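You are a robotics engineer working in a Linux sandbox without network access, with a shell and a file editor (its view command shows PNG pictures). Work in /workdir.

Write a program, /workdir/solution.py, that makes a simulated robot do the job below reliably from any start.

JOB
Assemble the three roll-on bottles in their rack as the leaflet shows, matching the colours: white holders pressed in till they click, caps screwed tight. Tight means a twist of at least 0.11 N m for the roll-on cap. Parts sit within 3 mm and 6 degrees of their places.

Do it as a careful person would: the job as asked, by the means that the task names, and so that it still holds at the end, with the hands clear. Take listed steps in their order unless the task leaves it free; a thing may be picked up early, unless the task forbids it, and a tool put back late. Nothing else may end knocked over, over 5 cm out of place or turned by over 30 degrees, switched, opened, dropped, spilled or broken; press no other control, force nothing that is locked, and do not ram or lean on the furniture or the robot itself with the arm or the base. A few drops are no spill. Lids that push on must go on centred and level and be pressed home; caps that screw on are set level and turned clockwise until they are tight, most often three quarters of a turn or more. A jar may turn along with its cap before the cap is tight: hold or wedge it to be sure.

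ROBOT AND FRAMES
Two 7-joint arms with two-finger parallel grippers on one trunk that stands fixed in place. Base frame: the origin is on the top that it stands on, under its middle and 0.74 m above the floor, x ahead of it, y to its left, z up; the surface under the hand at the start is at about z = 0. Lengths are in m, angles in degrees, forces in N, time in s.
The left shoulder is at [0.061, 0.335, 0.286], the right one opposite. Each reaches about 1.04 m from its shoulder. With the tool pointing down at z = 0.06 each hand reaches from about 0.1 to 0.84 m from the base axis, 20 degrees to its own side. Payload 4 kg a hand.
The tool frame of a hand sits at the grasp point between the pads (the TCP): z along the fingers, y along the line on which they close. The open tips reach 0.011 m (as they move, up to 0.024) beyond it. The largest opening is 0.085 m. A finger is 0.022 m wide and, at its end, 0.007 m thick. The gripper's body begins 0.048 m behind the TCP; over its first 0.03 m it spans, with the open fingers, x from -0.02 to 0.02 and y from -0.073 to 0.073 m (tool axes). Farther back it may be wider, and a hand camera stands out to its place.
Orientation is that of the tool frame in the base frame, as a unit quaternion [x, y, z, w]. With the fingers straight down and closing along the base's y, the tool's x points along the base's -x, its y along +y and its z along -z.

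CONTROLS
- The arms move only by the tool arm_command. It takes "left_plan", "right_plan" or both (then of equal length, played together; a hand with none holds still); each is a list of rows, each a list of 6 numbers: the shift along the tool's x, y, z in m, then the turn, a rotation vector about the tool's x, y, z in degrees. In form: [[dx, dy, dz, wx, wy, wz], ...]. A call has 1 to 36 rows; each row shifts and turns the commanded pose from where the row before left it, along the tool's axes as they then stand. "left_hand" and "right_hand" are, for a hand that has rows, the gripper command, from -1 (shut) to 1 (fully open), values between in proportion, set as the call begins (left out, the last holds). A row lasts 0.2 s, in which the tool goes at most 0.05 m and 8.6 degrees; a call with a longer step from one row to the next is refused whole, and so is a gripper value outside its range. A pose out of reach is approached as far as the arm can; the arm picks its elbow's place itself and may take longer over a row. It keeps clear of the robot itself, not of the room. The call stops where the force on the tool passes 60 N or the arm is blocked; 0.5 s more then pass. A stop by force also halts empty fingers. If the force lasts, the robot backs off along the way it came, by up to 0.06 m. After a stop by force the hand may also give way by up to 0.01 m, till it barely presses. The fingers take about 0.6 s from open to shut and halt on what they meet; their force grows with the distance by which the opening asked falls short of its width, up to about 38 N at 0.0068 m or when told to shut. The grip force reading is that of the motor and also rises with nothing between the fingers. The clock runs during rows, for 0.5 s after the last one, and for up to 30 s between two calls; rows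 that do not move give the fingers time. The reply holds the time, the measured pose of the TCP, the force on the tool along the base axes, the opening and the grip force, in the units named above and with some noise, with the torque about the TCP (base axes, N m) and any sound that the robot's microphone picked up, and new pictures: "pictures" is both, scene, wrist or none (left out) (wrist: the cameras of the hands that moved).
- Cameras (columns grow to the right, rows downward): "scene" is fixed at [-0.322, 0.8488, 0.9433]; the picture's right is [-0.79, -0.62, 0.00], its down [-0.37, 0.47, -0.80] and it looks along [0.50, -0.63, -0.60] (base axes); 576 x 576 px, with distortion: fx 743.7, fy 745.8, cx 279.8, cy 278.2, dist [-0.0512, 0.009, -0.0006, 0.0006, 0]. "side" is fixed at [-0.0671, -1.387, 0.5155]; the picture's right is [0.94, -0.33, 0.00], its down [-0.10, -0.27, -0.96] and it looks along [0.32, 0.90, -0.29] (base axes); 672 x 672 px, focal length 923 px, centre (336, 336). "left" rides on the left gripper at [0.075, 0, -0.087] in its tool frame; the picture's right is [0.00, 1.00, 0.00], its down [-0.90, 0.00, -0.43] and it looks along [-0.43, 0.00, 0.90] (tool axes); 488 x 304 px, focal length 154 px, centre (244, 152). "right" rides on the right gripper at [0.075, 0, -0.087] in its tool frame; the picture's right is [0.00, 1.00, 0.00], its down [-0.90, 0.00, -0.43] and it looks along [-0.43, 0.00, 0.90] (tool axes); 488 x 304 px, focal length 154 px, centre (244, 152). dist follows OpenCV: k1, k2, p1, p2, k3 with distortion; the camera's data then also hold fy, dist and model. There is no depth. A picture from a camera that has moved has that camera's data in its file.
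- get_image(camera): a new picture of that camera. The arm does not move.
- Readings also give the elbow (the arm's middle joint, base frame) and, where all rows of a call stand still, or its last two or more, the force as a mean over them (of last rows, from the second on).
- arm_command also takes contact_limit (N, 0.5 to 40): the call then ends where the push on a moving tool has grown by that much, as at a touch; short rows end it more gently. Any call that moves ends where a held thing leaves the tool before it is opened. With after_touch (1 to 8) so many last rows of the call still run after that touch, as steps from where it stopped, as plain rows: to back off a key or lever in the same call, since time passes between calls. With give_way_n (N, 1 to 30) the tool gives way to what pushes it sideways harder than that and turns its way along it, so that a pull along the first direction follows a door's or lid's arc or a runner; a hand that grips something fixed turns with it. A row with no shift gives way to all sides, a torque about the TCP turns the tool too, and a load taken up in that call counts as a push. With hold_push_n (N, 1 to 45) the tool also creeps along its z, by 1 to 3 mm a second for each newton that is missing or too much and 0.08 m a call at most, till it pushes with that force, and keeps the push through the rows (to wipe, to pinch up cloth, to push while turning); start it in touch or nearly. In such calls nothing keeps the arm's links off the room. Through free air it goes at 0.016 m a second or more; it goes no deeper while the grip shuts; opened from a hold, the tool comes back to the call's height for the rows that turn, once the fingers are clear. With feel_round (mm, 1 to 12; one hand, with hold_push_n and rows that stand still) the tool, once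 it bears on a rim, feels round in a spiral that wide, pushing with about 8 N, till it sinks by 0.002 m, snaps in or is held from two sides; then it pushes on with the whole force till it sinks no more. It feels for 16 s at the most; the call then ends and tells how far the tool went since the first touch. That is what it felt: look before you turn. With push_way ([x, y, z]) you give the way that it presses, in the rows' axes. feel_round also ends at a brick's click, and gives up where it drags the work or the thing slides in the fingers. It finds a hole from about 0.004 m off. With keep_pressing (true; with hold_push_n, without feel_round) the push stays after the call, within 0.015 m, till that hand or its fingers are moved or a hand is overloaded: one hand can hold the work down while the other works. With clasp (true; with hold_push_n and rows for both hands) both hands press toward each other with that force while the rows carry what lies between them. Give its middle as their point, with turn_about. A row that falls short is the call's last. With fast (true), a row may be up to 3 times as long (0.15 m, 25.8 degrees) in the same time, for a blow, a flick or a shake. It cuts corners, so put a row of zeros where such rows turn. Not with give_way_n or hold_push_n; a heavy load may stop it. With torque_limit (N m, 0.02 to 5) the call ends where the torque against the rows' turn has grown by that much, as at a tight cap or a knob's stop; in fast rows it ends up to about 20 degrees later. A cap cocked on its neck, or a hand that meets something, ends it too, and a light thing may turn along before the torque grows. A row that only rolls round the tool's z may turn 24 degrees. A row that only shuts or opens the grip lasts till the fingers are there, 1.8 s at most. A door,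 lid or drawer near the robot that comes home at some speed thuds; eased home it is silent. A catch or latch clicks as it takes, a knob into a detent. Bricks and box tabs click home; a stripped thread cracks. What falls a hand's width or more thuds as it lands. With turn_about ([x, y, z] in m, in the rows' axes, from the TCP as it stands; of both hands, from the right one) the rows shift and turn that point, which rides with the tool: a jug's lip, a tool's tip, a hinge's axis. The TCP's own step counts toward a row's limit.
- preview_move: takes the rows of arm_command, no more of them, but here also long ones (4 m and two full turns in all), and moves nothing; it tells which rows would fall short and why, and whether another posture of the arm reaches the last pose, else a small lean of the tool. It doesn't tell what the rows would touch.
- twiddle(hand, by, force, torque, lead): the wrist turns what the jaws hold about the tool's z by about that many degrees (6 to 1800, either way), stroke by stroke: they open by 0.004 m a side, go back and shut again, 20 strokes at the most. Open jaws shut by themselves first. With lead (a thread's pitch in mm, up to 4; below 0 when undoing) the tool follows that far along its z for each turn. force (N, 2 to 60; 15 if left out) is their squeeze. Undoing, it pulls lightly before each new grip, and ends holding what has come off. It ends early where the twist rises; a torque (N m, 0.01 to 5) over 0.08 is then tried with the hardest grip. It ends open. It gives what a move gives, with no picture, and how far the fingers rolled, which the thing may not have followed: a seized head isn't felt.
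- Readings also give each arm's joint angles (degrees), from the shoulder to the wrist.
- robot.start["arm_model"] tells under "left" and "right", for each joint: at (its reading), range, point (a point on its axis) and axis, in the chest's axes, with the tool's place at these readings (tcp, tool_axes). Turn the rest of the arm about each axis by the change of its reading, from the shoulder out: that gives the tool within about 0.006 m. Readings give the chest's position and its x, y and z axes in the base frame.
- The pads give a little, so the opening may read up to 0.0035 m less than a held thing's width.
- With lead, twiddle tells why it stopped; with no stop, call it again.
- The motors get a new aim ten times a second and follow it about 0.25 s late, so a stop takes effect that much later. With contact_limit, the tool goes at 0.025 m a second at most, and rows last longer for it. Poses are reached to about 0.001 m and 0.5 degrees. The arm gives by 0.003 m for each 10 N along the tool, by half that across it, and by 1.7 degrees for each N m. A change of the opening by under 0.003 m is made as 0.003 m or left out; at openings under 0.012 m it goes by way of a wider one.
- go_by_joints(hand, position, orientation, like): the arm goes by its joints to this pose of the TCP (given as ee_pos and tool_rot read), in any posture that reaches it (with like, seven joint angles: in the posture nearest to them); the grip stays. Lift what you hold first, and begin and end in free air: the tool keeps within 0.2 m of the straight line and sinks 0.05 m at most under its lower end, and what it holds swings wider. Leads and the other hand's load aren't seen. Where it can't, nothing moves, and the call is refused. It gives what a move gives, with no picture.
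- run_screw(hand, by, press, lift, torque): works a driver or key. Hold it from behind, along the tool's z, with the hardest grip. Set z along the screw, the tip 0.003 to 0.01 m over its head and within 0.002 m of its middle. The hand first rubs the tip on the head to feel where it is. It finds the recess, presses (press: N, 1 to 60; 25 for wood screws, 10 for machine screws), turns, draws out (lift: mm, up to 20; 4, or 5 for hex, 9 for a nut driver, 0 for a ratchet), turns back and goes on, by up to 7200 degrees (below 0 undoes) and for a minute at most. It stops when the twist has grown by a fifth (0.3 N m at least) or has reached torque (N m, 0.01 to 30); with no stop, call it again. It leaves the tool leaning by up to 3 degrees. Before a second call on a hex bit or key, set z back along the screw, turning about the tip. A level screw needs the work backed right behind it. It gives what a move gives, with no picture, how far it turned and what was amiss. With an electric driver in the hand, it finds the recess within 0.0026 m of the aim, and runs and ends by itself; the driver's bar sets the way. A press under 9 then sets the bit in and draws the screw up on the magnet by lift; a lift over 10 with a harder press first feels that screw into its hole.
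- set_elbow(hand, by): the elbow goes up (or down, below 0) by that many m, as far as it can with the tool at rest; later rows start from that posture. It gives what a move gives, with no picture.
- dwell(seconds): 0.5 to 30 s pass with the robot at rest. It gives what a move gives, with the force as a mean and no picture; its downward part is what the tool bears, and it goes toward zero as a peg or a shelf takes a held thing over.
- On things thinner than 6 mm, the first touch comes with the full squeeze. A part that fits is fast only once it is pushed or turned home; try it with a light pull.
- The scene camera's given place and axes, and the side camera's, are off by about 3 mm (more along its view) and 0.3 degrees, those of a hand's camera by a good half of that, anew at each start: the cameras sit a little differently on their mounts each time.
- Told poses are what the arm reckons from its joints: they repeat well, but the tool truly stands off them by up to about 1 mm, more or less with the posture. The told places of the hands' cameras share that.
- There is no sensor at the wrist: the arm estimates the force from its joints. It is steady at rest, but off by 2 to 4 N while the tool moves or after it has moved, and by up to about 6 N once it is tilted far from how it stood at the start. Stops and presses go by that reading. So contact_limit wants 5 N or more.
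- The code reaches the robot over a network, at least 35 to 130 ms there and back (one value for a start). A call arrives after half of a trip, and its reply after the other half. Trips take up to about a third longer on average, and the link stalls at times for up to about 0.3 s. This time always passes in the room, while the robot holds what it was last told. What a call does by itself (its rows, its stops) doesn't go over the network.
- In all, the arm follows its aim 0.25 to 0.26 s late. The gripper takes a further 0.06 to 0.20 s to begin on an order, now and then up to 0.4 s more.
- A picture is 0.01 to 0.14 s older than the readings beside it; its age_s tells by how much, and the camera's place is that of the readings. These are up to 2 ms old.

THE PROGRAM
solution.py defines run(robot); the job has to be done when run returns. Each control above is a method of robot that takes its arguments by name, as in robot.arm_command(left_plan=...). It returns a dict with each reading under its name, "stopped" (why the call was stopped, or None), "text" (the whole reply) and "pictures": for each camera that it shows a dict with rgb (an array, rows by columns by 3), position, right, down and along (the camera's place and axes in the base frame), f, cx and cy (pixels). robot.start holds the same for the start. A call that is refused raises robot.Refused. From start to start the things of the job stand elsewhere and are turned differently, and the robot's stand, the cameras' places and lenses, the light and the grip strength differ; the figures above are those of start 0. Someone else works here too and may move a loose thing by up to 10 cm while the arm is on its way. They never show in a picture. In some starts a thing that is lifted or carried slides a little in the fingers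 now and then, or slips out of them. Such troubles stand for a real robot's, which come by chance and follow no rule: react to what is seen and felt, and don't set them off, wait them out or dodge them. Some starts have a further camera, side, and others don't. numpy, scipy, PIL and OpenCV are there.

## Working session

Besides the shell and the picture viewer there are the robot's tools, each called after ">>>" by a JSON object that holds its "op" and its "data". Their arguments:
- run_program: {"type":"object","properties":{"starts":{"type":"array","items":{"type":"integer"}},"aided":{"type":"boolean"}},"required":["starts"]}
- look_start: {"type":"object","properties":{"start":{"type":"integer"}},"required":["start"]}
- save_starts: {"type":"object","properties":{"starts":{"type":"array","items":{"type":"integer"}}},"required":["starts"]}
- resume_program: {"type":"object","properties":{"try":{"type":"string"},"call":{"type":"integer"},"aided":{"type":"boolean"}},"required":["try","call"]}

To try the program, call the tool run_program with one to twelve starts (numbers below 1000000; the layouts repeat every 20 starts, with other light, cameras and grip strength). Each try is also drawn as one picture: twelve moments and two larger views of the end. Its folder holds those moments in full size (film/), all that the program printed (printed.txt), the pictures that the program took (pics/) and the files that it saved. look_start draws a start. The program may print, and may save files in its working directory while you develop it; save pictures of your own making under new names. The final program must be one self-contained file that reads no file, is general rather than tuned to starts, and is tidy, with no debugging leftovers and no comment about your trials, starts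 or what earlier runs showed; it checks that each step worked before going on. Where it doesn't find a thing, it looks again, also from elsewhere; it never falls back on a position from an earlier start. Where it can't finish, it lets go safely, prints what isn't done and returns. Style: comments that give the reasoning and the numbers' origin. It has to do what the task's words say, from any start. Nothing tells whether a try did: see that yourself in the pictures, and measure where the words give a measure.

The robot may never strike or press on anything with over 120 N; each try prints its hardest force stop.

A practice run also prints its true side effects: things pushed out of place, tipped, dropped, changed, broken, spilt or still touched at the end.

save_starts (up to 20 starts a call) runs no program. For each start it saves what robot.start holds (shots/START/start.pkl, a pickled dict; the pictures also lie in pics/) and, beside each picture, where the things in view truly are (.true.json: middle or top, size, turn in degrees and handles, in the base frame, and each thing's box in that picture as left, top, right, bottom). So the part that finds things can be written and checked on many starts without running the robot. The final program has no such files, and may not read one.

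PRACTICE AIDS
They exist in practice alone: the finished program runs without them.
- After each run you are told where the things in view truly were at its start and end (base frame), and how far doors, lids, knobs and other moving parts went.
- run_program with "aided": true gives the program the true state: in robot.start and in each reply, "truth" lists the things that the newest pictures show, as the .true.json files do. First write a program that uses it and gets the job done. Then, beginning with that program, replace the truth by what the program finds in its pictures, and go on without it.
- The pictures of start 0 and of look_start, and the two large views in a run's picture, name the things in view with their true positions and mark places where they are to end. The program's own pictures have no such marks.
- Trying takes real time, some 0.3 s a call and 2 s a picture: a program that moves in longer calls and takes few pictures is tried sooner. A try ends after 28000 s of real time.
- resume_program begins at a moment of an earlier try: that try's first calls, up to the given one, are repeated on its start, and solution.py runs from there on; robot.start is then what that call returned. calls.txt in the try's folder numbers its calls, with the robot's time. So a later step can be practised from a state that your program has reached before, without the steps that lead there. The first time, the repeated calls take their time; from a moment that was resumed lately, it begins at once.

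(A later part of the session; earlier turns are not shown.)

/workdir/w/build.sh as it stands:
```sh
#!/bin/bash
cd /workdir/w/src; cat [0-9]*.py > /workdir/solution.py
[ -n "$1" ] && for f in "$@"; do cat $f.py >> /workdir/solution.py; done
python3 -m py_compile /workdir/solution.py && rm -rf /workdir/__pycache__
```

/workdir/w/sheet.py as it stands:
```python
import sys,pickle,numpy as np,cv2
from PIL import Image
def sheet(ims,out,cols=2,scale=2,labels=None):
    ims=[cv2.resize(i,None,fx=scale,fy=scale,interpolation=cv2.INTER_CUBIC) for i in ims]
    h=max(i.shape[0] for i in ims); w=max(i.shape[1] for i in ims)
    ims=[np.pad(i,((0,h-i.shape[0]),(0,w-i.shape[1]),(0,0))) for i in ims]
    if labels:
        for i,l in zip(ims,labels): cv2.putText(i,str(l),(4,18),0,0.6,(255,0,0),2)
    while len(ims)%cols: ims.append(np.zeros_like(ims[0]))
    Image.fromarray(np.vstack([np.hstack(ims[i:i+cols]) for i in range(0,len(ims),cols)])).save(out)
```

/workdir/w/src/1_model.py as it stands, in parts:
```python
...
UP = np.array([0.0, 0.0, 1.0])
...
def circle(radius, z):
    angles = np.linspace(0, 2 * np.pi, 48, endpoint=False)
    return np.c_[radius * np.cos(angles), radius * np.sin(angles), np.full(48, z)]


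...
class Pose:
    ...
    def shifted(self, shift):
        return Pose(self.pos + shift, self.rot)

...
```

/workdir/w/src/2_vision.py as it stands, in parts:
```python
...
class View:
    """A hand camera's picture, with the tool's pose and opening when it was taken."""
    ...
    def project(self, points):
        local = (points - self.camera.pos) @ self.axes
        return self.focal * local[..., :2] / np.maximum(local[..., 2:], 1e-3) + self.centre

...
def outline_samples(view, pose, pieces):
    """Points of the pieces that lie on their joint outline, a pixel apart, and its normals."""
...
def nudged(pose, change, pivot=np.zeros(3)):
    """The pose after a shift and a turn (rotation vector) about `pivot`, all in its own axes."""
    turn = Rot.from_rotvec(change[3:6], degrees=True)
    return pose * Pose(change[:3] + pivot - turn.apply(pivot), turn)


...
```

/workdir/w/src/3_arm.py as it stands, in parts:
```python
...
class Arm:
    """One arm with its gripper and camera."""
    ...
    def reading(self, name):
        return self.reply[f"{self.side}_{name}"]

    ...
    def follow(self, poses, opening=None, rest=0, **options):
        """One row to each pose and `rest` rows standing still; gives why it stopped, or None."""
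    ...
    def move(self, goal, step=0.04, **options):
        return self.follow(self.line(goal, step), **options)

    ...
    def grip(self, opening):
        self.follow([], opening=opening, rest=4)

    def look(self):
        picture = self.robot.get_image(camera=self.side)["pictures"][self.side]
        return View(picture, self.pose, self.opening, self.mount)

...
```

```bash
cd /workdir; cat $(ls -d runs/* | tail -1)/printed.txt | sed 's/ q\[[^]]*\]//; s/  */ /g' | cut -c1-330 | grep -v "^ [0-9.]* [lr] .*w85" | head -110
```

```text
 [view 1 left]
rack [ 0.259 -0.0235 0. ] 139.84787306773106 1.0
 [view 2 left]
 [view 3 left]
 [view 4 left]
 [view 5 left]
rack [ 0.2583 -0.0214 0. ] 139.88870904324898 1.0 mount [-0.002 0.0003 -0.0005] [-0.1115 0.0065 -0.0724]
 [view 6 right]
rack [ 0.2587 -0.0232 0. ] 139.92942886062767 1.0
 [view 7 right]
 [view 8 right]
 [view 9 right]
 [view 10 right]
rack [ 0.2576 -0.0224 0. ] 139.9350526000834 1.0 mount [-0.0014 -0.0003 0.0016] [-0.1508 0.1166 0.0295]
 [view 11 left]
[(array([0.4704, 0.2015, 0.005 ]), 0.56)]
 [view 12 left]
green bottle [0.463 0.204 0.005] 0.7365314084440112
green bottle [0.4684 0.2058 0.005 ] 12.294706697233538 0.9701492537313433
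 67.2 l [468.2 206.5 105.6] h12.3 l0.2 w50.5 g0.1 F[-0.9, -0.2, 1.9] T0.0 
 69.4 l [468.2 205.9 63.6] h12.3 l0.1 w50.5 g0.1 F[-2.3, 0.4, 1.6] T0.13 
 71.1 l [468.1 205.8 63.8] h12.3 l0.1 w31.9 g37.1 F[-2.1, 0.6, 1.7] T0.11 
 [view 13 left]
held [0.0003 0. 0.0588]
 75.2 l [253.1 -28.8 103.5] h-39.9 l0.0 w31.9 g37.0 F[-1.3, 0.7, 1.2] T0.04 
 [view 14 left]
rack [ 0.2584 -0.0213 0. ] 139.87328501519417 1.0
 76.0 l [253.4 -27.4 91.4] h-39.9 l0.1 w31.9 g37.2 F[-0.4, 0.9, 0.3] T-0.04 
foot [ 0.0003 -0.0001 0.0326]
 78.1 l [253.2 -27.9 68.9] h-39.9 l0.0 w31.9 g37.4 F[-0.4, 0.4, 1.8] T-0.04 stopped in row 1 (left hand): the force on the tool changed by as much as was asked; the commanded pose now lies on the row's line, as far along as the tool got
foot [ 0.0002 -0.0006 0.0101]
 79.7 l [253.2 -27.9 68.8] h-39.9 l0.0 w45.2 g0.0 F[-0.7, 0.9, 1.1] T-0.05 
 81.0 l [253.1 -27.1 128.9] h-39.9 l0.0 w45.2 g0.1 F[-0.5, 0.6, 0.8] T0.0 
 [view 15 left]
 84.5 l [330.3 330.5 250.1] h-0.2 l0.3 w84.7 g0.1 F[-0.2, 0.0, 1.2] T0.0 
 [view 16 left]
[(array([0.3343, 0.2475, 0.005 ]), 0.91), (array([0.318 , 0.3189, 0.005 ]), 0.91), (array([0.3504, 0.1776, 0.005 ]), 0.89), (array([0.4375, 0.3768, 0.005 ]), 0.82)]
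 [view 17 left]
white holder [0.3339 0.2485 0.005 ] 0.9105245274593604
white holder [0.335 0.2486 0.005 ] 0.0 0.9455782312925171
 88.2 l [335.1 248.5 55.8] h-16.7 l0.3 w41.5 g0.1 F[-0.3, 0.5, 2.8] T0.0 
 89.5 l [334.7 248.6 38.5] h-16.8 l0.3 w41.5 g0.0 F[0.0, 0.0, 2.0] T0.05 
 91.3 l [335.2 249. 38.7] h-16.7 l0.3 w22.9 g37.0 F[-0.1, 0.1, 1.7] T-0.04 
 [view 18 left]
held [0.0001 0. 0.0337]
 95.3 l [253. -27.4 123.7] h-40.3 l0.3 w22.9 g37.4 F[-0.8, 0.2, 2.7] T0.01 
 [view 19 left]
bottle [0.0008 0.0001 0.005 ] 0.42487046632124353
 96.2 l [254.1 -27.3 112.3] h-40.2 l0.3 w22.9 g37.0 F[-1.1, 0.8, 4.2] T0.14 
foot [0.0002 0.0001 0.0786]
 97.2 l [254. -27.8 111.8] h-40.3 l0.2 w22.9 g37.5 F[-0.9, 0.6, 4.1] T-0.12 stopped in row 1 (left hand): the force on the tool changed by as much as was asked; the commanded pose now lies on the row's line, as far along as the tool got
foot [ 0.0001 -0.0005 0.0781]
 99.4 l [254. -28. 111.] h-40.3 l0.3 w22.9 g37.4 F[-1.2, 1.4, 11.1] T-0.03 
foot 10 [ 0.0001 -0.0007 0.0773]
 101.6 l [253.7 -28.5 109.3] h-40.3 l0.3 w22.9 g36.8 F[-3.3, 3.1, 20.8] T0.07 
foot 20 [-0.0002 -0.0013 0.0756]
 103.7 l [254.3 -28.7 103.2] h-40.3 l0.3 w22.9 g36.9 F[-5.1, 5.0, 30.5] T0.1 heard: snap
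foot 30 [ 0.0004 -0.0015 0.0695]
 105.9 l [254.5 -28.7 102.7] h-40.2 l0.4 w22.9 g36.0 F[-5.7, 5.7, 39.4] T0.15 
foot 40 [ 0.0005 -0.0017 0.069 ]
 [view 20 left]
 108.6 l [254.3 -28.4 102.9] h-40.2 l0.3 w40.3 g0.0 F[-1.2, 1.3, 2.9] T0.13 
 109.8 l [254.7 -27.5 126.6] h-40.2 l0.4 w40.3 g0.0 F[-2.2, 1.5, 1.2] T-0.14 
 [view 21 left]
 111.6 l [254.2 -27. 126.3] h-40.2 l0.4 w0.0 g27.4 F[-2.3, 1.8, 0.8] T-0.07 
 113.0 l [254. -26.8 114.9] h-40.2 l0.3 w0.0 g27.8 F[-1.4, 1.8, 2.2] T0.16 stopped in row 1 (left hand): the force on the tool changed by as much as was asked; the commanded pose now lies on the row's line, as far along as the tool got
 114.0 l [254. -27. 155.6] h-40.2 l0.5 w0.0 g27.3 F[-0.5, 0.8, 0.9] T-0.05 
 [view 22 right]
[(array([ 0.3007, -0.3141, 0.005 ]), 0.78)]
 [view 23 right]
green ball [ 0.3001 -0.3138 0.005 ] 0.901155122310401
green ball [ 0.2995 -0.3138 0.005 ] 0.0 1.0
 123.2 r [ 299.1 -313.2 52.3] h4.0 l0.1 w33.9 g0.1 F[0.0, -0.8, -0.5] T0.06 
 124.5 r [ 300.2 -312.9 34.9] h4.0 l0.2 w33.9 g0.0 F[-0.9, -0.6, 1.5] T-0.01 
 126.3 r [ 300. -312.8 34.7] h4.0 l0.2 w15.9 g23.3 F[-1.4, -0.4, 1.8] T0.0 
 [view 24 right]
held [-0.0005 0. 0.0297]
 132.1 r [254.1 -27.6 130.2] h139.4 l0.1 w15.9 g23.2 F[-2.0, 0.7, 0.4] T0.15 
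 [view 25 right]
 133.7 r [254.8 -26.8 115.2] h139.9 l0.1 w15.9 g23.3 F[-0.7, -1.5, 1.4] T0.05 stopped in row 1 (right hand): the force on the tool changed by as much as was asked; the commanded pose now lies on the row's line, as far along as the tool got
foot [0.0011 0.0002 0.0855]
 134.5 r [254.7 -26.7 116.4] h139.9 l0.1 w15.9 g22.9 F[-0.8, -1.2, 0.5] T-0.04 
 136.2 r [254.7 -26.8 116.3] h139.9 l0.1 w29.6 g0.0 F[-0.8, -1.2, 0.6] T-0.03 
 137.4 r [254.5 -26.9 146.3] h139.9 l0.1 w29.6 g0.1 F[-0.1, 0.4, -0.6] T-0.11 
 [view 26 right]
 142.1 r [ 329. -331.1 250.1] h-0.1 l0.2 w84.7 g0.0 F[-0.6, 1.6, 0.8] T-0.03 
 [view 27 right]
[(array([ 0.4196, -0.3865, 0.005 ]), 0.97)]
 144.5 r [ 419.1 -386.2 85.7] h-8.9 l0.2 w84.7 g0.1 F[-1.4, 0.2, 0.5] T0.04 
 [view 28 right]
green cap [ 0.4196 -0.386 0.005 ] 0.9624653801766422
green cap [ 0.4198 -0.3859 0.005 ] 0.0 1.0
 145.8 r [ 419.3 -386.7 72.3] h-8.9 l0.2 w48.7 g0.1 F[-1.7, 0.5, 1.6] T0.06 
 147.5 r [ 419.5 -386.1 42.8] h-8.9 l0.1 w48.7 g0.1 F[-0.6, -1.0, 0.6] T-0.07 
 149.3 r [ 419.5 -386.2 43.7] h-8.9 l0.1 w30.7 g37.0 F[-0.4, -0.4, 0.4] T-0.12 
 [view 29 right]
held [0.0002 0. 0.0387]
 155.3 r [253.8 -27.4 143.8] h139.8 l0.3 w30.4 g36.7 F[-1.0, -1.0, 1.8] T-0.04 
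 [view 30 right]
 157.5 r [254.2 -27.5 116.5] h139.8 l0.3 w30.4 g36.1 F[-1.6, -0.7, 1.2] T0.0 stopped in row 2 (right hand): the force on the tool changed by as much as was asked; the commanded pose now lies on the row's line, as far along as the tool got
foot [ 0.0001 -0. 0.0778]
 [view 31 right]
 209.4 r [252.8 -28. 111.1] h-40.1 l0.3 w45.5 g0.0 F[-1.9, -1.2, 1.2] T0.1 fingers rolled: 720.0 | strokes: 5
foot [-0.001 -0.001 0.0724]
 [view 32 right]
 224.9 r [253.3 -27.2 110. ] h209.5 l0.0 w45.2 g0.1 F[-0.5, -0.3, 0.6] T0.01 fingers rolled: 72.0 | strokes: 3 | stopped: the twist at the wrist rose to the torque asked for
foot [-0.001 0. 0.0713]
 [view 33 right]
 226.4 r [253.3 -27.5 159.8] h209.5 l0.0 w45.2 g0.2 F[-0.9, -0.9, 0.3] T-0.05 
 [view 34 right]
```

```bash
cd /workdir/w; cat > lib.py <<'E'
import sys,pickle,glob,numpy as np,cv2,types
from sheet import sheet
src=''.join(open(f).read() for f in sorted(glob.glob('/workdir/w/src/[0-9]*.py')))
exec(compile(src,'sol','exec'),globals())
np.set_printoptions(precision=4,suppress=True,linewidth=200)
def rundir(n): return glob.glob(f'/workdir/runs/{int(n):03d}_*')[0]
def load(n):
    out={}
    with open(rundir(n)+'/views.pkl','rb') as f:
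        while True:
            try: k,side,pic,p,q,w,mp,mq=pickle.load(f)
            except EOFError: break
            out[k]=(side,pic,Pose(p,Rot.from_quat(q)),w,Pose(mp,Rot.from_quat(mq)))
    return out
def view(D,k):
    v=View(*D[k][1:]); v.raw=D[k][1]['rgb']; v.side=D[k][0]; return v
def show(n,ks,crop=(90,240,164,324),cols=4,scale=2.6,out='/workdir/w/z.png'):
    D=load(n); sheet([D[k][1]['rgb'][crop[0]:crop[1],crop[2]:crop[3]] for k in ks],out,cols,scale,ks)
def overlay(v,items,crop=None,s=4):
    im=cv2.resize(v.raw,None,fx=s,fy=s,interpolation=cv2.INTER_CUBIC)
    for pose,shape in items:
        for o in shape:
            P,_=outline_samples(v,pose,o.pieces)
            for p in v.project(pose(P)) if len(P) else []: cv2.circle(im,tuple(np.int32((p+.5)*s)),1,(255,255,0),-1)
    return im if crop is None else im[crop[0]*s:crop[1]*s,crop[2]*s:crop[3]*s]
E
python3 -c "
from lib import *
show(6,[13,14,15,18,19,20,21,24,25,26,29,30,31,32,33,34])"; grep " r \[" ../runs/006*/printed.txt | sed 's/ w[0-9].* q/ q/' | cut -c1-90 | head -22
```

```text
      0.8 r [ 371.9 -271.1  359.8] h179.8 l0.2 q[118 -30  71  98  28  92 132] 
      6.8 r [ 329.7 -329.6  360.1] h45.2 l0.0 q[  1  -6   1 102   0  84  45] 
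      41.5 r [231.1  40.2 278.7] h-0.2 l0.3 q[ 38  19 -36  93  12  72 -77] 
      45.9 r [257.8 -23.2 110.3] h-72.8 l0.5 q[  46   25  -14  118    9   38 -138] 
      49.4 r [258.7 -22.9 110.7] h12.2 l0.3 q[ 29  30 -38 117  27  42 -72] 
      52.8 r [258.6 -22.7 110.2] h102.3 l0.1 q[ 16  40 -62 117  46  52  -1] 
      56.2 r [258.3 -23.1 110.9] h187.1 l0.1 q[ 10  54 -80 116  60  67  70] 
      61.2 r [ 330.8 -330.6  330.2] h45.0 l0.3 q[ -83   24 -110  106   23   84   14] 
      119.1 r [ 330.6 -329.9  250.2] h-0.1 l0.2 q[-82  10 -90 117  12  63 -14] 
      121.4 r [ 301.2 -313.3   65. ] h4.0 l0.0 q[-28  28 -42 141  49  25 -52] 
      123.2 r [ 299.1 -313.2   52.3] h4.0 l0.1 q[-24  30 -36 142  54  21 -57] 
      124.5 r [ 300.2 -312.9   34.9] h4.0 l0.2 q[-18  32 -28 143  62  16 -64] 
      126.3 r [ 300.  -312.8   34.7] h4.0 l0.2 q[-18  32 -28 143  62  16 -64] 
      132.1 r [254.1 -27.6 130.2] h139.4 l0.1 q[  9  48 -78 116  54  64  27] 
      133.7 r [254.8 -26.8 115.2] h139.9 l0.1 q[ 10  49 -76 117  56  63  26] stopped in ro
      134.5 r [254.7 -26.7 116.4] h139.9 l0.1 q[ 10  49 -76 117  56  63  26] 
      136.2 r [254.7 -26.8 116.3] h139.9 l0.1 q[ 10  49 -76 117  56  63  26] 
      137.4 r [254.5 -26.9 146.3] h139.9 l0.1 q[  8  47 -80 115  52  66  29] 
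      142.1 r [ 329.  -331.1  250.1] h-0.1 l0.2 q[-81  16 -94 118  17  64 -21] 
      144.5 r [ 419.1 -386.2   85.7] h-8.9 l0.2 q[-45  39 -52 119  45  44 -44] 
      145.8 r [ 419.3 -386.7   72.3] h-8.9 l0.2 q[-43  40 -50 119  47  42 -46] 
      147.5 r [ 419.5 -386.1   42.8] h-8.9 l0.1 q[-40  43 -46 121  52  38 -50] 
```

View /workdir/w/z.png

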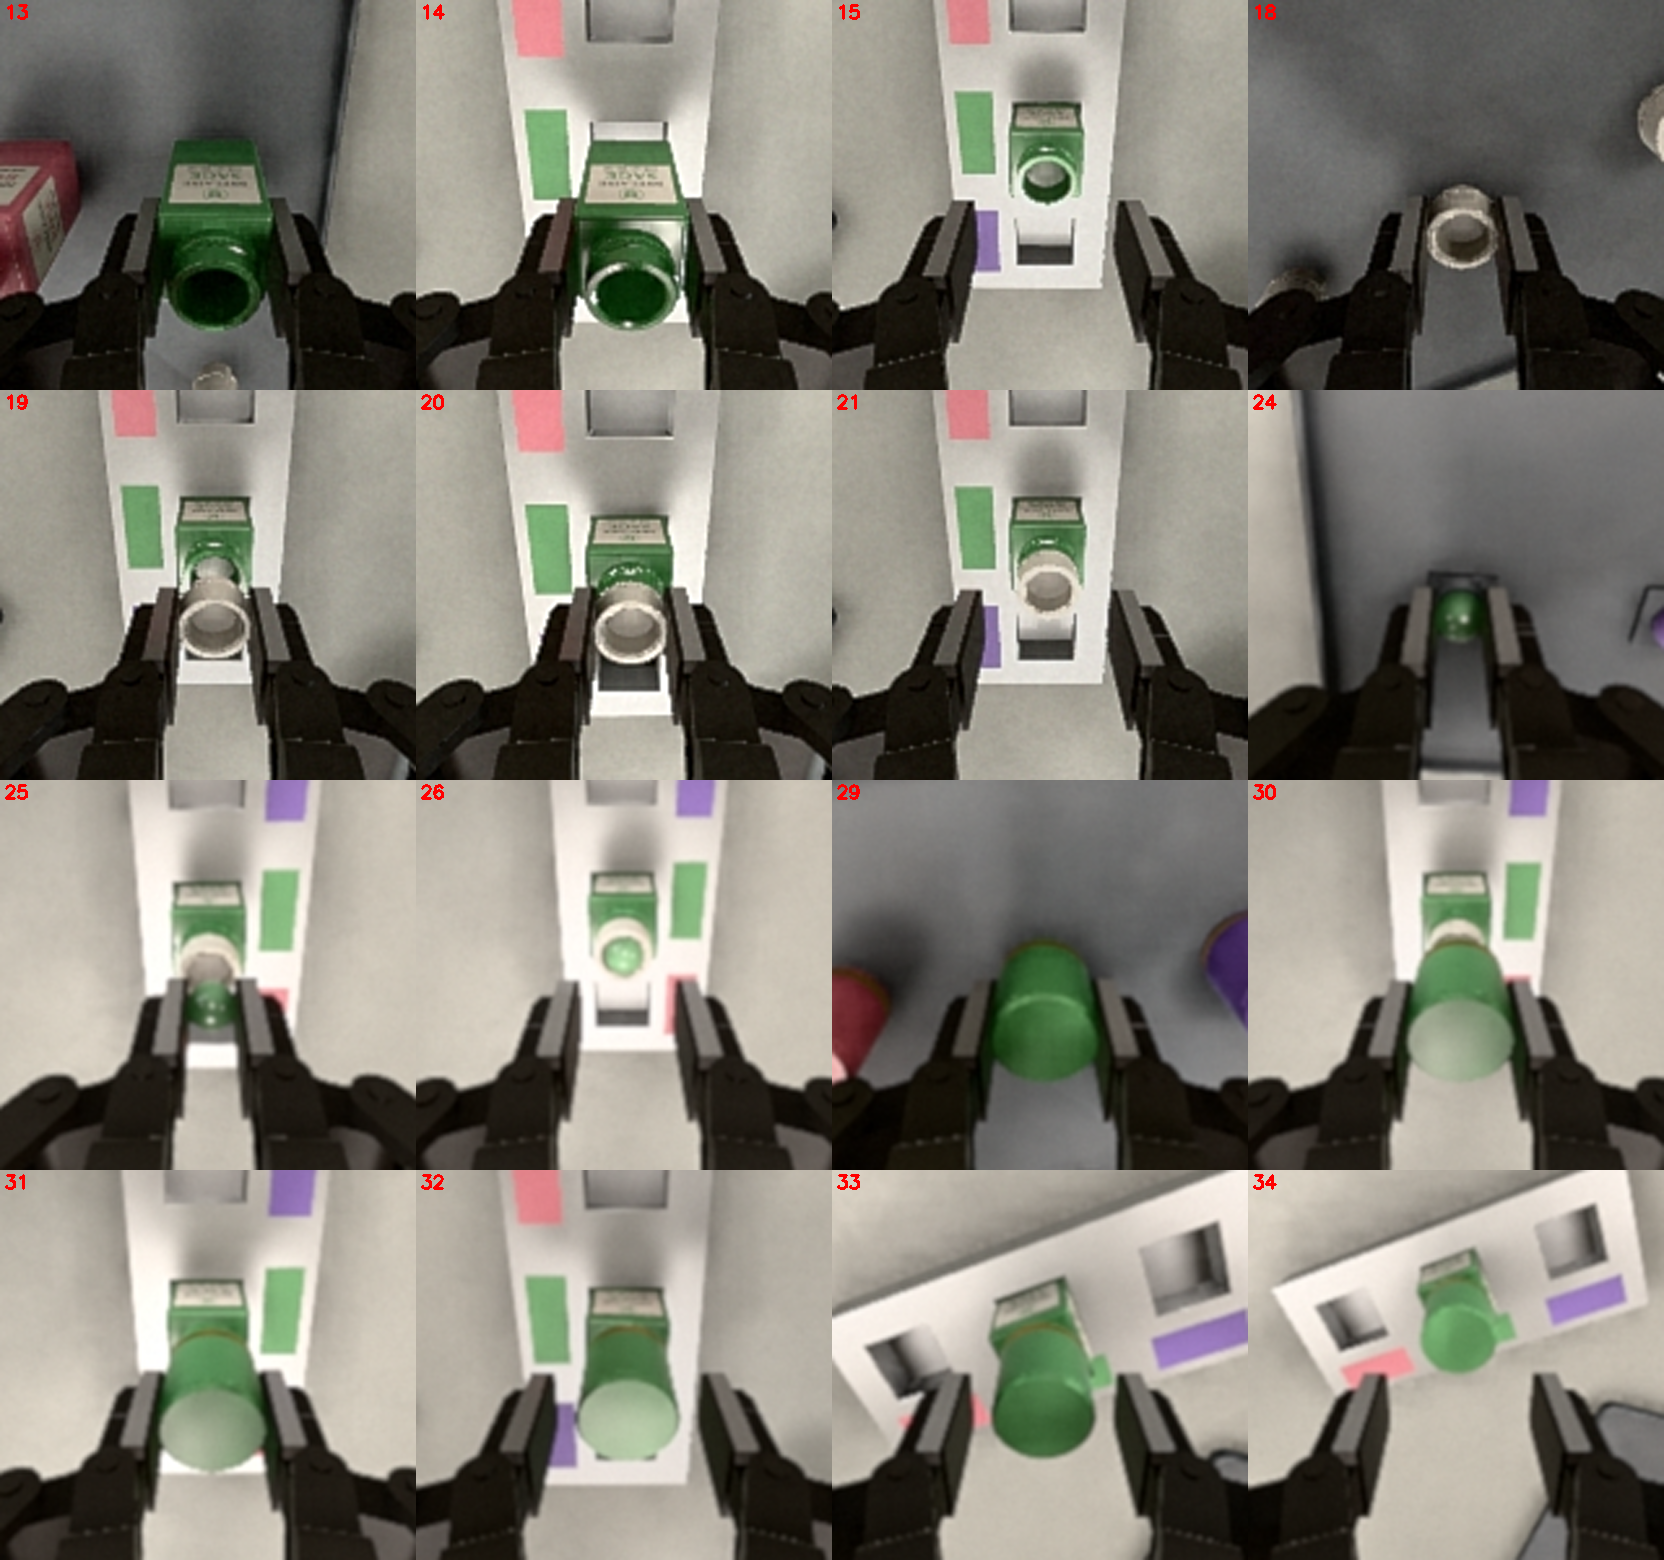

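```bash
cd /workdir/w; tail -16 ../runs/006*/calls.txt; cat > src/exp.py <<'E'
def run(robot):
    R = Arm(robot, "right")
    def turn(a, step=15, **k):
        n = int(np.ceil(abs(a) / step))
        return R.follow([nudged(R.aim, np.array([0, 0, 0, 0, 0, a * i / n])) for i in range(1, n + 1)], **k)
    R.follow([], rest=6, hold_push_n=5)
    for s in range(5):
        stop = None
        for i in range(4):
            stop = turn(45, hold_push_n=4, torque_limit=0.15)
            if stop: break
        if stop: break
        R.grip(0.042); turn(-180, 22); R.grip(0)
    print("steps")
    for i in range(25):
        R.follow([nudged(R.aim, np.array([0, 0, 0, 0, 0, 3]))], rest=3)
        if "heard" in R.reply["text"]: break
    R.grip(0.042); R.move(R.aim.shifted(UP * 0.04)); R.look()
E
./build.sh dev exp
```

```text
84 144.6 s get_image
85 145.8 s arm_command
86 147.5 s arm_command
87 149.3 s arm_command
88 149.3 s get_image
89 155.3 s arm_command
90 155.4 s get_image
91 157.5 s arm_command
92 157.6 s get_image
93 209.4 s twiddle
94 209.5 s get_image
95 224.9 s twiddle
96 225.0 s get_image
97 226.4 s arm_command
98 226.4 s get_image
99 229.6 s arm_command
```

>>> {"op": "resume_program", "data": {"try": "006_start0", "call": 91}}

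```text
start 0: the program ran to its end; ended at 212 s after 37 calls; force stops 0; side effects: none; picture: runs/007_start0/film.png
truly, at the start (base frame, m): capping rack middle [0.258, -0.022, 0.015], turned 140.0 degrees; roll-on bottle middle [0.451, 0.275, 0.04], turned -77.0 degrees; roller ball middle [0.3, -0.457, 0.013], turned -90.0 degrees; roll-on bottle middle [0.468, 0.205, 0.04], turned -77.0 degrees; roller ball middle [0.3, -0.313, 0.013], turned -90.0 degrees; roll-on bottle middle [0.435, 0.345, 0.04], turned -77.0 degrees; roller ball middle [0.3, -0.385, 0.013], turned -90.0 degrees; ball holder middle [0.318, 0.318, 0.015], turned -77.0 degrees; roll-on cap middle [0.42, -0.313, 0.023], turned -90.0 degrees; ball holder middle [0.334, 0.248, 0.015], turned -77.0 degrees; roll-on cap middle [0.42, -0.385, 0.023], turned -90.0 degrees; ball holder middle [0.351, 0.178, 0.015], turned -77.0 degrees; roll-on cap middle [0.42, -0.457, 0.023], turned -90.0 degrees; second roll-on tray middle [0.36, -0.385, 0.006], turned -90.0 degrees; first roll-on tray middle [0.393, 0.261, 0.006], turned -77.0 degrees; roll-on leaflet middle [0.621, -0.444, 0.133], turned -91.0 degrees
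truly, at the end (base frame, m): capping rack middle [0.258, -0.022, 0.015], turned 140.0 degrees; roll-on bottle middle [0.451, 0.275, 0.04], turned -77.0 degrees; roller ball middle [0.3, -0.457, 0.013], turned -90.0 degrees; roll-on bottle middle [0.253, -0.028, 0.045], turned -130.0 degrees; roller ball middle [0.254, -0.028, 0.089], turned 115.0 degrees; roll-on bottle middle [0.435, 0.345, 0.04], turned -77.0 degrees; roller ball middle [0.3, -0.385, 0.013], turned -90.0 degrees; ball holder middle [0.318, 0.318, 0.015], turned -77.0 degrees; roll-on cap middle [0.42, -0.313, 0.023], turned -90.0 degrees; ball holder middle [0.253, -0.028, 0.081], turned -103.0 degrees; roll-on cap middle [0.253, -0.028, 0.086], turned 151.0 degrees; ball holder middle [0.351, 0.178, 0.015], turned -77.0 degrees; roll-on cap middle [0.42, -0.457, 0.023], turned -90.0 degrees; first roll-on tray middle [0.393, 0.261, 0.006], turned -77.0 degrees; second roll-on tray middle [0.36, -0.385, 0.006], turned -90.0 degrees
7.6 106.9] h106.3 l0.5 w30.4 g38.1 F[-0.8, 0.3, 1.0] T0.12 q[ 10  53 -78 117  59  65 -10] 
      184.5 r [254.2 -27.6 106.9] h103.5 l0.5 w30.4 g37.3 F[-0.9, 0.7, 1.0] T0.07 q[ 10  52 -77 117  59  64 -13] 
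      185.9 r [254.1 -27.7 106.9] h100.3 l0.5 w30.4 g37.5 F[-1.7, 1.0, 0.1] T0.1 q[ 11  52 -77 117  58  64 -15] 
      187.2 r [254.1 -27.7 106.8] h97.3 l0.5 w30.4 g38.2 F[-1.1, -0.7, 0.6] T0.06 q[ 11  51 -76 117  58  63 -18] 
      188.6 r [254.1 -27.7 106.8] h94.5 l0.5 w30.4 g38.1 F[-1.6, 1.5, 0.3] T0.04 q[ 11  51 -76 117  58  63 -21] 
      190.0 r [254.1 -27.8 106.8] h91.3 l0.4 w30.4 g37.6 F[-2.9, -0.5, 0.9] T0.05 q[ 11  50 -75 118  57  62 -23] 
      191.3 r [254.5 -27.7 106.8] h88.5 l0.6 w30.4 g37.8 F[-0.9, 0.1, 1.2] T0.0 q[ 11  50 -74 117  56  62 -26] 
      192.7 r [254.2 -27.7 106.8] h85.2 l0.7 w30.4 g38.0 F[-1.7, -0.7, 0.8] T0.04 q[ 11  49 -74 117  56  61 -28] 
      194.1 r [254.5 -27.6 106.8] h82.3 l0.7 w30.4 g38.0 F[-2.8, -1.7, 0.1] T0.07 q[ 12  49 -73 117  55  61 -30] 
      195.4 r [254.7 -27.6 106.7] h79.4 l0.6 w30.4 g37.6 F[-3.4, -2.3, 0.4] T0.05 q[ 12  48 -72 117  55  60 -33] 
      196.8 r [254.5 -27.8 106.7] h76.2 l0.6 w30.4 g37.1 F[-2.3, -0.9, 0.4] T0.05 q[ 12  48 -72 117  55  60 -36] 
      198.1 r [254.2 -27.8 106.7] h73.4 l0.6 w30.4 g38.0 F[-1.0, 0.8, 1.2] T0.03 q[ 12  48 -72 117  54  59 -38] 
      199.5 r [254.5 -27.7 106.6] h70.3 l0.6 w30.4 g37.8 F[-2.4, -1.2, -0.3] T0.04 q[ 12  47 -71 117  54  59 -41] 
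      200.9 r [254.6 -27.7 106.6] h67.3 l0.6 w30.4 g37.8 F[-3.5, -2.7, 2.2] T0.07 q[ 12  46 -70 117  53  58 -43] 
      202.2 r [254.4 -27.8 106.6] h64.2 l0.6 w30.4 g38.1 F[-3.1, -0.6, 0.1] T0.02 q[ 13  46 -69 117  53  57 -46] 
      203.6 r [254.5 -27.8 106.6] h61.3 l0.6 w30.4 g38.4 F[-2.8, -2.1, 0.6] T-0.01 q[ 13  45 -69 117  52  57 -48] 
      205.0 r [254.3 -27.9 106.5] h58.2 l0.5 w30.4 g38.2 F[-3.2, -0.6, 1.3] T-0.03 q[ 13  45 -68 117  52  56 -51] 
      206.3 r [254.3 -27.9 106.5] h55.3 l0.5 w30.4 g37.6 F[-3.1, -0.6, 0.7] T0.01 q[ 13  45 -68 118  52  56 -54] 
      207.7 r [254.4 -28.  106.6] h52.2 l0.5 w30.4 g37.8 F[-3.9, -2.5, 0.6] T-0.02 q[ 13  44 -67 118  51  55 -56] 
      209.1 r [254.4 -28.  106.7] h49.5 l0.5 w30.4 g37.7 F[-4.2, -1.0, 0.1] T0.02 q[ 14  44 -66 118  50  55 -58] 
      210.8 r [254.7 -27.5 106.8] h49.5 l0.5 w42.3 g0.1 F[-1.3, -0.6, 0.1] T0.05 q[ 14  44 -66 117  50  55 -58] 
      211.8 r [254.1 -27.6 147.5] h49.5 l0.3 w42.3 g0.1 F[-2.1, 0.5, 0.2] T0.05 q[ 10  40 -72 114  45  60 -54] 
    [view 1 right]
```

```bash
cd /workdir; cat $(ls -d runs/* | tail -1)/printed.txt | sed 's/ q\[.* \([-0-9]*\)\]/ q7 \1/; s/  */ /g' | cut -c1-200 | head -70
```

```text
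 159.2 r [254.1 -27.4 116.4] h139.8 l0.3 w30.4 g37.1 F[-1.8, -1.7, 5.9] T0.0 q7 23 
 161.8 r [253.9 -28. 108.6] h94.9 l0.4 w30.4 g36.3 F[-3.7, -3.8, 4.5] T0.04 q7 -14 
 163.5 r [253.5 -28.1 108.4] h50.1 l0.3 w30.4 g36.8 F[-2.3, -1.3, 1.8] T0.04 q7 -50 
 165.2 r [253.2 -27.8 108. ] h4.8 l0.2 w30.4 g36.2 F[-3.5, -2.2, 4.3] T0.0 q7 -84 
 166.9 r [253.6 -27.3 107.7] h-40.2 l0.2 w30.4 g36.5 F[-3.9, 0.2, 1.1] T0.1 q7 -118 
 168.7 r [254.9 -27.4 107.6] h-40.2 l0.2 w42.3 g0.0 F[-1.2, 0.1, 0.2] T-0.03 q7 -118 
 171.8 r [254.9 -27. 106.8] h140.2 l0.2 w42.3 g0.0 F[-2.3, -0.1, 0.0] T-0.06 q7 19 
 173.7 r [254.7 -27.2 106.7] h139.6 l0.3 w30.4 g38.2 F[-2.7, 0.0, 1.4] T-0.05 q7 18 
 175.0 r [254.4 -27.5 106.6] h124.5 l0.4 w30.4 g37.9 F[-2.7, -0.1, 1.7] T-0.01 q7 6 stopped in row 2 (right hand): the torque grew by the amount asked; the commanded pose is now the measured one
steps
 176.4 r [254.4 -27.5 106.6] h121.4 l0.4 w30.4 g37.7 F[-1.6, 0.1, 1.0] T0.03 q7 3 
 177.7 r [254.4 -27.5 106.6] h118.6 l0.3 w30.4 g37.9 F[-1.4, -0.2, -0.2] T0.07 q7 0 
 179.1 r [254.3 -27.5 107. ] h115.5 l0.5 w30.4 g38.5 F[-2.3, -0.3, -0.3] T-0.02 q7 -2 
 180.4 r [254.2 -27.5 107. ] h112.4 l0.3 w30.4 g37.8 F[-2.2, -0.6, 0.1] T-0.01 q7 -5 
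 181.8 r [254.2 -27.6 106.9] h109.4 l0.3 w30.4 g37.6 F[-1.9, -0.5, -0.2] T0.05 q7 -8 
 183.2 r [254.2 -27.6 106.9] h106.3 l0.5 w30.4 g38.1 F[-0.8, 0.3, 1.0] T0.12 q7 -10 
 184.5 r [254.2 -27.6 106.9] h103.5 l0.5 w30.4 g37.3 F[-0.9, 0.7, 1.0] T0.07 q7 -13 
 185.9 r [254.1 -27.7 106.9] h100.3 l0.5 w30.4 g37.5 F[-1.7, 1.0, 0.1] T0.1 q7 -15 
 187.2 r [254.1 -27.7 106.8] h97.3 l0.5 w30.4 g38.2 F[-1.1, -0.7, 0.6] T0.06 q7 -18 
 188.6 r [254.1 -27.7 106.8] h94.5 l0.5 w30.4 g38.1 F[-1.6, 1.5, 0.3] T0.04 q7 -21 
 190.0 r [254.1 -27.8 106.8] h91.3 l0.4 w30.4 g37.6 F[-2.9, -0.5, 0.9] T0.05 q7 -23 
 191.3 r [254.5 -27.7 106.8] h88.5 l0.6 w30.4 g37.8 F[-0.9, 0.1, 1.2] T0.0 q7 -26 
 192.7 r [254.2 -27.7 106.8] h85.2 l0.7 w30.4 g38.0 F[-1.7, -0.7, 0.8] T0.04 q7 -28 
 194.1 r [254.5 -27.6 106.8] h82.3 l0.7 w30.4 g38.0 F[-2.8, -1.7, 0.1] T0.07 q7 -30 
 195.4 r [254.7 -27.6 106.7] h79.4 l0.6 w30.4 g37.6 F[-3.4, -2.3, 0.4] T0.05 q7 -33 
 196.8 r [254.5 -27.8 106.7] h76.2 l0.6 w30.4 g37.1 F[-2.3, -0.9, 0.4] T0.05 q7 -36 
 198.1 r [254.2 -27.8 106.7] h73.4 l0.6 w30.4 g38.0 F[-1.0, 0.8, 1.2] T0.03 q7 -38 
 199.5 r [254.5 -27.7 106.6] h70.3 l0.6 w30.4 g37.8 F[-2.4, -1.2, -0.3] T0.04 q7 -41 
 200.9 r [254.6 -27.7 106.6] h67.3 l0.6 w30.4 g37.8 F[-3.5, -2.7, 2.2] T0.07 q7 -43 
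 202.2 r [254.4 -27.8 106.6] h64.2 l0.6 w30.4 g38.1 F[-3.1, -0.6, 0.1] T0.02 q7 -46 
 203.6 r [254.5 -27.8 106.6] h61.3 l0.6 w30.4 g38.4 F[-2.8, -2.1, 0.6] T-0.01 q7 -48 
 205.0 r [254.3 -27.9 106.5] h58.2 l0.5 w30.4 g38.2 F[-3.2, -0.6, 1.3] T-0.03 q7 -51 
 206.3 r [254.3 -27.9 106.5] h55.3 l0.5 w30.4 g37.6 F[-3.1, -0.6, 0.7] T0.01 q7 -54 
 207.7 r [254.4 -28. 106.6] h52.2 l0.5 w30.4 g37.8 F[-3.9, -2.5, 0.6] T-0.02 q7 -56 
 209.1 r [254.4 -28. 106.7] h49.5 l0.5 w30.4 g37.7 F[-4.2, -1.0, 0.1] T0.02 q7 -58 
 210.8 r [254.7 -27.5 106.8] h49.5 l0.5 w42.3 g0.1 F[-1.3, -0.6, 0.1] T0.05 q7 -58 
 211.8 r [254.1 -27.6 147.5] h49.5 l0.3 w42.3 g0.1 F[-2.1, 0.5, 0.2] T0.05 q7 -54 
 [view 1 right]
```

```bash
cd /workdir/w; cat > src/exp.py <<'E'
def run(robot):
    R = Arm(robot, "right")
    def turn(a, step=15, **k):
        n = int(np.ceil(abs(a) / step))
        return R.follow([nudged(R.aim, np.array([0, 0, 0, 0, 0, a * i / n])) for i in range(1, n + 1)], **k)
    for s in range(2):
        turn(200, hold_push_n=4)
        R.grip(0.042); turn(-200, 22); R.grip(0)
    for i in range(40):
        R.follow([nudged(R.aim, np.array([0, 0, 0, 0, 0, 4]))], rest=2)
        if "heard" in R.reply["text"]: break
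    R.grip(0.042); R.move(R.aim.shifted(UP * 0.04)); R.look()
E
./build.sh dev exp
```

```text
(no output)
```

>>> {"op": "resume_program", "data": {"try": "006_start0", "call": 91}}

```text
start 0: the program ran to its end; ended at 232 s after 51 calls; force stops 0; side effects: none; picture: runs/008_start0/film.png
truly, at the start (base frame, m): capping rack middle [0.258, -0.022, 0.015], turned 140.0 degrees; roll-on bottle middle [0.451, 0.275, 0.04], turned -77.0 degrees; roller ball middle [0.3, -0.457, 0.013], turned -90.0 degrees; roll-on bottle middle [0.468, 0.205, 0.04], turned -77.0 degrees; roller ball middle [0.3, -0.313, 0.013], turned -90.0 degrees; roll-on bottle middle [0.435, 0.345, 0.04], turned -77.0 degrees; roller ball middle [0.3, -0.385, 0.013], turned -90.0 degrees; ball holder middle [0.318, 0.318, 0.015], turned -77.0 degrees; roll-on cap middle [0.42, -0.313, 0.023], turned -90.0 degrees; ball holder middle [0.334, 0.248, 0.015], turned -77.0 degrees; roll-on cap middle [0.42, -0.385, 0.023], turned -90.0 degrees; ball holder middle [0.351, 0.178, 0.015], turned -77.0 degrees; roll-on cap middle [0.42, -0.457, 0.023], turned -90.0 degrees; second roll-on tray middle [0.36, -0.385, 0.006], turned -90.0 degrees; first roll-on tray middle [0.393, 0.261, 0.006], turned -77.0 degrees; roll-on leaflet middle [0.621, -0.444, 0.133], turned -91.0 degrees
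truly, at the end (base frame, m): capping rack middle [0.258, -0.022, 0.015], turned 140.0 degrees; roll-on bottle middle [0.451, 0.275, 0.04], turned -77.0 degrees; roller ball middle [0.3, -0.457, 0.013], turned -90.0 degrees; roll-on bottle middle [0.252, -0.028, 0.045], turned -130.0 degrees; roller ball middle [0.252, -0.028, 0.089], turned 55.0 degrees; roll-on bottle middle [0.435, 0.345, 0.04], turned -77.0 degrees; roller ball middle [0.3, -0.385, 0.013], turned -90.0 degrees; ball holder middle [0.318, 0.318, 0.015], turned -77.0 degrees; roll-on cap middle [0.42, -0.313, 0.023], turned -90.0 degrees; ball holder middle [0.252, -0.028, 0.081], turned -103.0 degrees; roll-on cap middle [0.252, -0.028, 0.084], turned -139.0 degrees; ball holder middle [0.351, 0.178, 0.015], turned -77.0 degrees; roll-on cap middle [0.42, -0.457, 0.023], turned -90.0 degrees; first roll-on tray middle [0.393, 0.261, 0.006], turned -77.0 degrees; second roll-on tray middle [0.36, -0.385, 0.006], turned -90.0 degrees
r [254.5 -28.  104.4] h52.0 l0.3 w30.7 g37.6 F[-2.7, -2.1, 0.5] T0.05 q[ 10  58 -83 118  63  71 -69] 
      209.6 r [254.3 -28.1 103.9] h47.8 l0.1 w30.7 g37.0 F[-2.4, -1.6, 1.1] T-0.02 q[ 10  57 -82 118  63  70 -73] 
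      210.8 r [254.7 -27.9 104. ] h43.8 l0.4 w30.7 g37.6 F[-3.2, 0.4, 1.2] T-0.06 q[ 10  57 -82 118  62  69 -76] 
      211.9 r [254.7 -27.8 103.9] h40.0 l0.4 w30.7 g38.1 F[-3.9, -3.1, 0.5] T-0.01 q[ 10  56 -81 118  62  68 -79] 
      213.1 r [254.7 -27.8 103.8] h35.7 l0.4 w30.7 g37.6 F[-4.6, -1.2, 1.6] T-0.02 q[ 10  56 -81 118  62  68 -83] 
      214.3 r [254.4 -28.1 104.1] h31.6 l0.1 w30.7 g37.0 F[-3.6, 0.8, -1.1] T0.0 q[ 10  55 -80 118  61  66 -87] 
      215.4 r [254.7 -28.  104.3] h27.8 l0.3 w30.7 g37.1 F[-1.5, -0.8, -0.2] T0.09 q[ 10  54 -79 118  60  66 -90] 
      216.6 r [254.7 -28.1 104.5] h23.7 l0.3 w30.7 g37.6 F[-2.2, -0.3, -0.1] T0.02 q[ 10  53 -78 118  60  65 -93] 
      217.8 r [254.7 -28.  104.4] h19.7 l0.3 w30.7 g37.1 F[-3.1, -0.9, 1.4] T0.03 q[ 10  53 -78 118  60  65 -97] 
      218.9 r [254.7 -28.1 104.2] h15.7 l0.2 w30.7 g37.4 F[-3.1, -1.4, 0.9] T-0.07 q[  10   52  -77  118   59   64 -101] 
      220.1 r [254.5 -28.2 104.5] h11.8 l0.2 w30.7 g37.6 F[-2.7, -1.1, 1.7] T0.04 q[  11   51  -76  118   58   63 -104] 
      221.2 r [254.4 -27.8 104.4] h7.8 l0.3 w30.7 g37.2 F[-2.2, -2.6, -0.2] T0.07 q[  11   51  -75  118   58   62 -107] 
      222.4 r [254.5 -27.4 104. ] h3.8 l0.6 w30.7 g37.2 F[-3.8, -1.9, 0.8] T0.03 q[  11   51  -75  118   57   62 -111] 
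      223.6 r [254.3 -27.7 104.2] h-0.2 l0.3 w30.7 g37.3 F[-1.6, -1.4, 0.3] T-0.03 q[  11   50  -74  118   57   61 -114] 
      224.7 r [254.4 -27.8 104.1] h-4.1 l0.3 w30.7 g37.1 F[-3.1, -0.8, 1.1] T-0.12 q[  12   49  -73  118   56   60 -118] 
      225.9 r [254.6 -27.7 104.3] h-8.1 l0.4 w30.7 g37.1 F[-3.2, -0.6, 1.0] T0.04 q[  12   48  -72  118   55   59 -120] 
      227.1 r [254.4 -27.8 104.3] h-12.1 l0.3 w30.7 g37.7 F[-2.3, -1.0, 0.2] T-0.06 q[  12   48  -72  118   55   59 -125] 
      228.2 r [254.3 -28.  103.6] h-16.3 l0.3 w30.7 g36.6 F[-5.0, -1.4, -0.5] T-0.03 q[  12   47  -71  118   55   58 -128] 
      229.4 r [254.3 -27.8 104.1] h-20.3 l0.3 w30.7 g37.0 F[-2.3, -1.9, -0.3] T-0.07 q[  12   46  -70  118   54   57 -131] 
      230.9 r [254.3 -27.7 104. ] h-20.3 l0.0 w42.0 g0.1 F[-0.2, 0.3, 0.2] T-0.09 q[  13   46  -70  118   54   57 -132] 
      231.7 r [254.4 -27.4 144.3] h-20.3 l0.2 w42.0 g0.0 F[-2.2, -0.9, 1.4] T-0.07 q[   9   43  -75  115   48   62 -127] 
    [view 1 right]
```

```bash
cd /workdir; cat $(ls -d runs/* | tail -1)/printed.txt | sed 's/ q\[.* \([-0-9]*\)\]//; s/  */ /g; s/ l0.*F\[.*\] T/ T/' | cut -c1-200 | head -28
```

```text
 163.2 r [253.6 -27.2 107.5] h-60.3 T0.03 
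 164.8 r [254.6 -27.4 106.9] h-60.3 T0.01 
 168.1 r [254.4 -27.3 107.1] h139.8 T-0.02 
 169.9 r [254.2 -27.5 106.7] h139.8 T-0.02 
 175.6 r [253.8 -27.7 104.9] h-60.4 T0.05 
 177.8 r [253.8 -27.6 104.9] h-60.5 T0.02 
 181.2 r [254.6 -27.6 104.2] h139.8 T0.04 
 182.9 r [254.3 -27.6 104. ] h139.8 T0.04 
 184.1 r [254.1 -27.5 104. ] h136.0 T0.01 
 185.3 r [254.9 -27.1 104.1] h131.7 T0.03 
 186.4 r [254.7 -27.1 104.1] h127.9 T0.03 
 187.6 r [254. -27.7 103.9] h123.7 T0.03 
 188.8 r [254.1 -27.7 103.9] h119.7 T-0.03 
 189.9 r [254.5 -27.6 103.9] h115.9 T-0.04 
 191.1 r [254.3 -27.8 104. ] h111.9 T-0.03 
 192.2 r [254.5 -27.5 104.1] h108.0 T-0.05 
 193.4 r [254.5 -27.8 104. ] h103.9 T-0.04 
 194.6 r [254.4 -27.7 104. ] h99.5 T-0.12 
 195.7 r [254.3 -27.9 103.7] h95.8 T-0.01 
 196.9 r [254.5 -27.7 104. ] h91.9 T-0.04 
 198.0 r [254.5 -27.7 104.3] h87.7 T-0.03 
 199.2 r [254.2 -27.8 103.8] h83.8 T0.08 
 200.4 r [254.2 -27.9 103.7] h79.9 T0.07 
 201.5 r [254.5 -28.1 104. ] h76.0 T0.02 
 202.7 r [254.5 -28. 104.2] h71.7 T-0.01 
 203.8 r [254.7 -27.9 104.5] h67.8 T-0.14 
 205.0 r [254.4 -28.3 104. ] h63.8 T-0.05 
 206.2 r [254.5 -28.2 104.3] h59.9 T0.0 
```

```bash
cd /workdir/w; tail -5 ../runs/008*/calls.txt; cat > src/exp.py <<'E'
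def run(robot):
    R = Arm(robot, "right")
    def turn(a, step=15, **k):
        n = int(np.ceil(abs(a) / step))
        return R.follow([nudged(R.aim, np.array([0, 0, 0, 0, 0, a * i / n])) for i in range(1, n + 1)], **k)
    R.grip(0.042); turn(-220, 22); R.grip(0)
    out = []
    for i in range(44):
        R.follow([nudged(R.aim, np.array([0, 0, 0, 0, 0, 5]))], rest=3)
        out.append(R.reading("torque")[2])
        if "heard" in R.reply["text"]: break
    R.grip(0.042); R.move(R.aim.shifted(UP * 0.04)); R.look()
    print(out)
E
./build.sh dev exp
```

```text
138 228.2 s arm_command
139 229.4 s arm_command
140 230.9 s arm_command
141 231.7 s arm_command
142 231.8 s get_image
```

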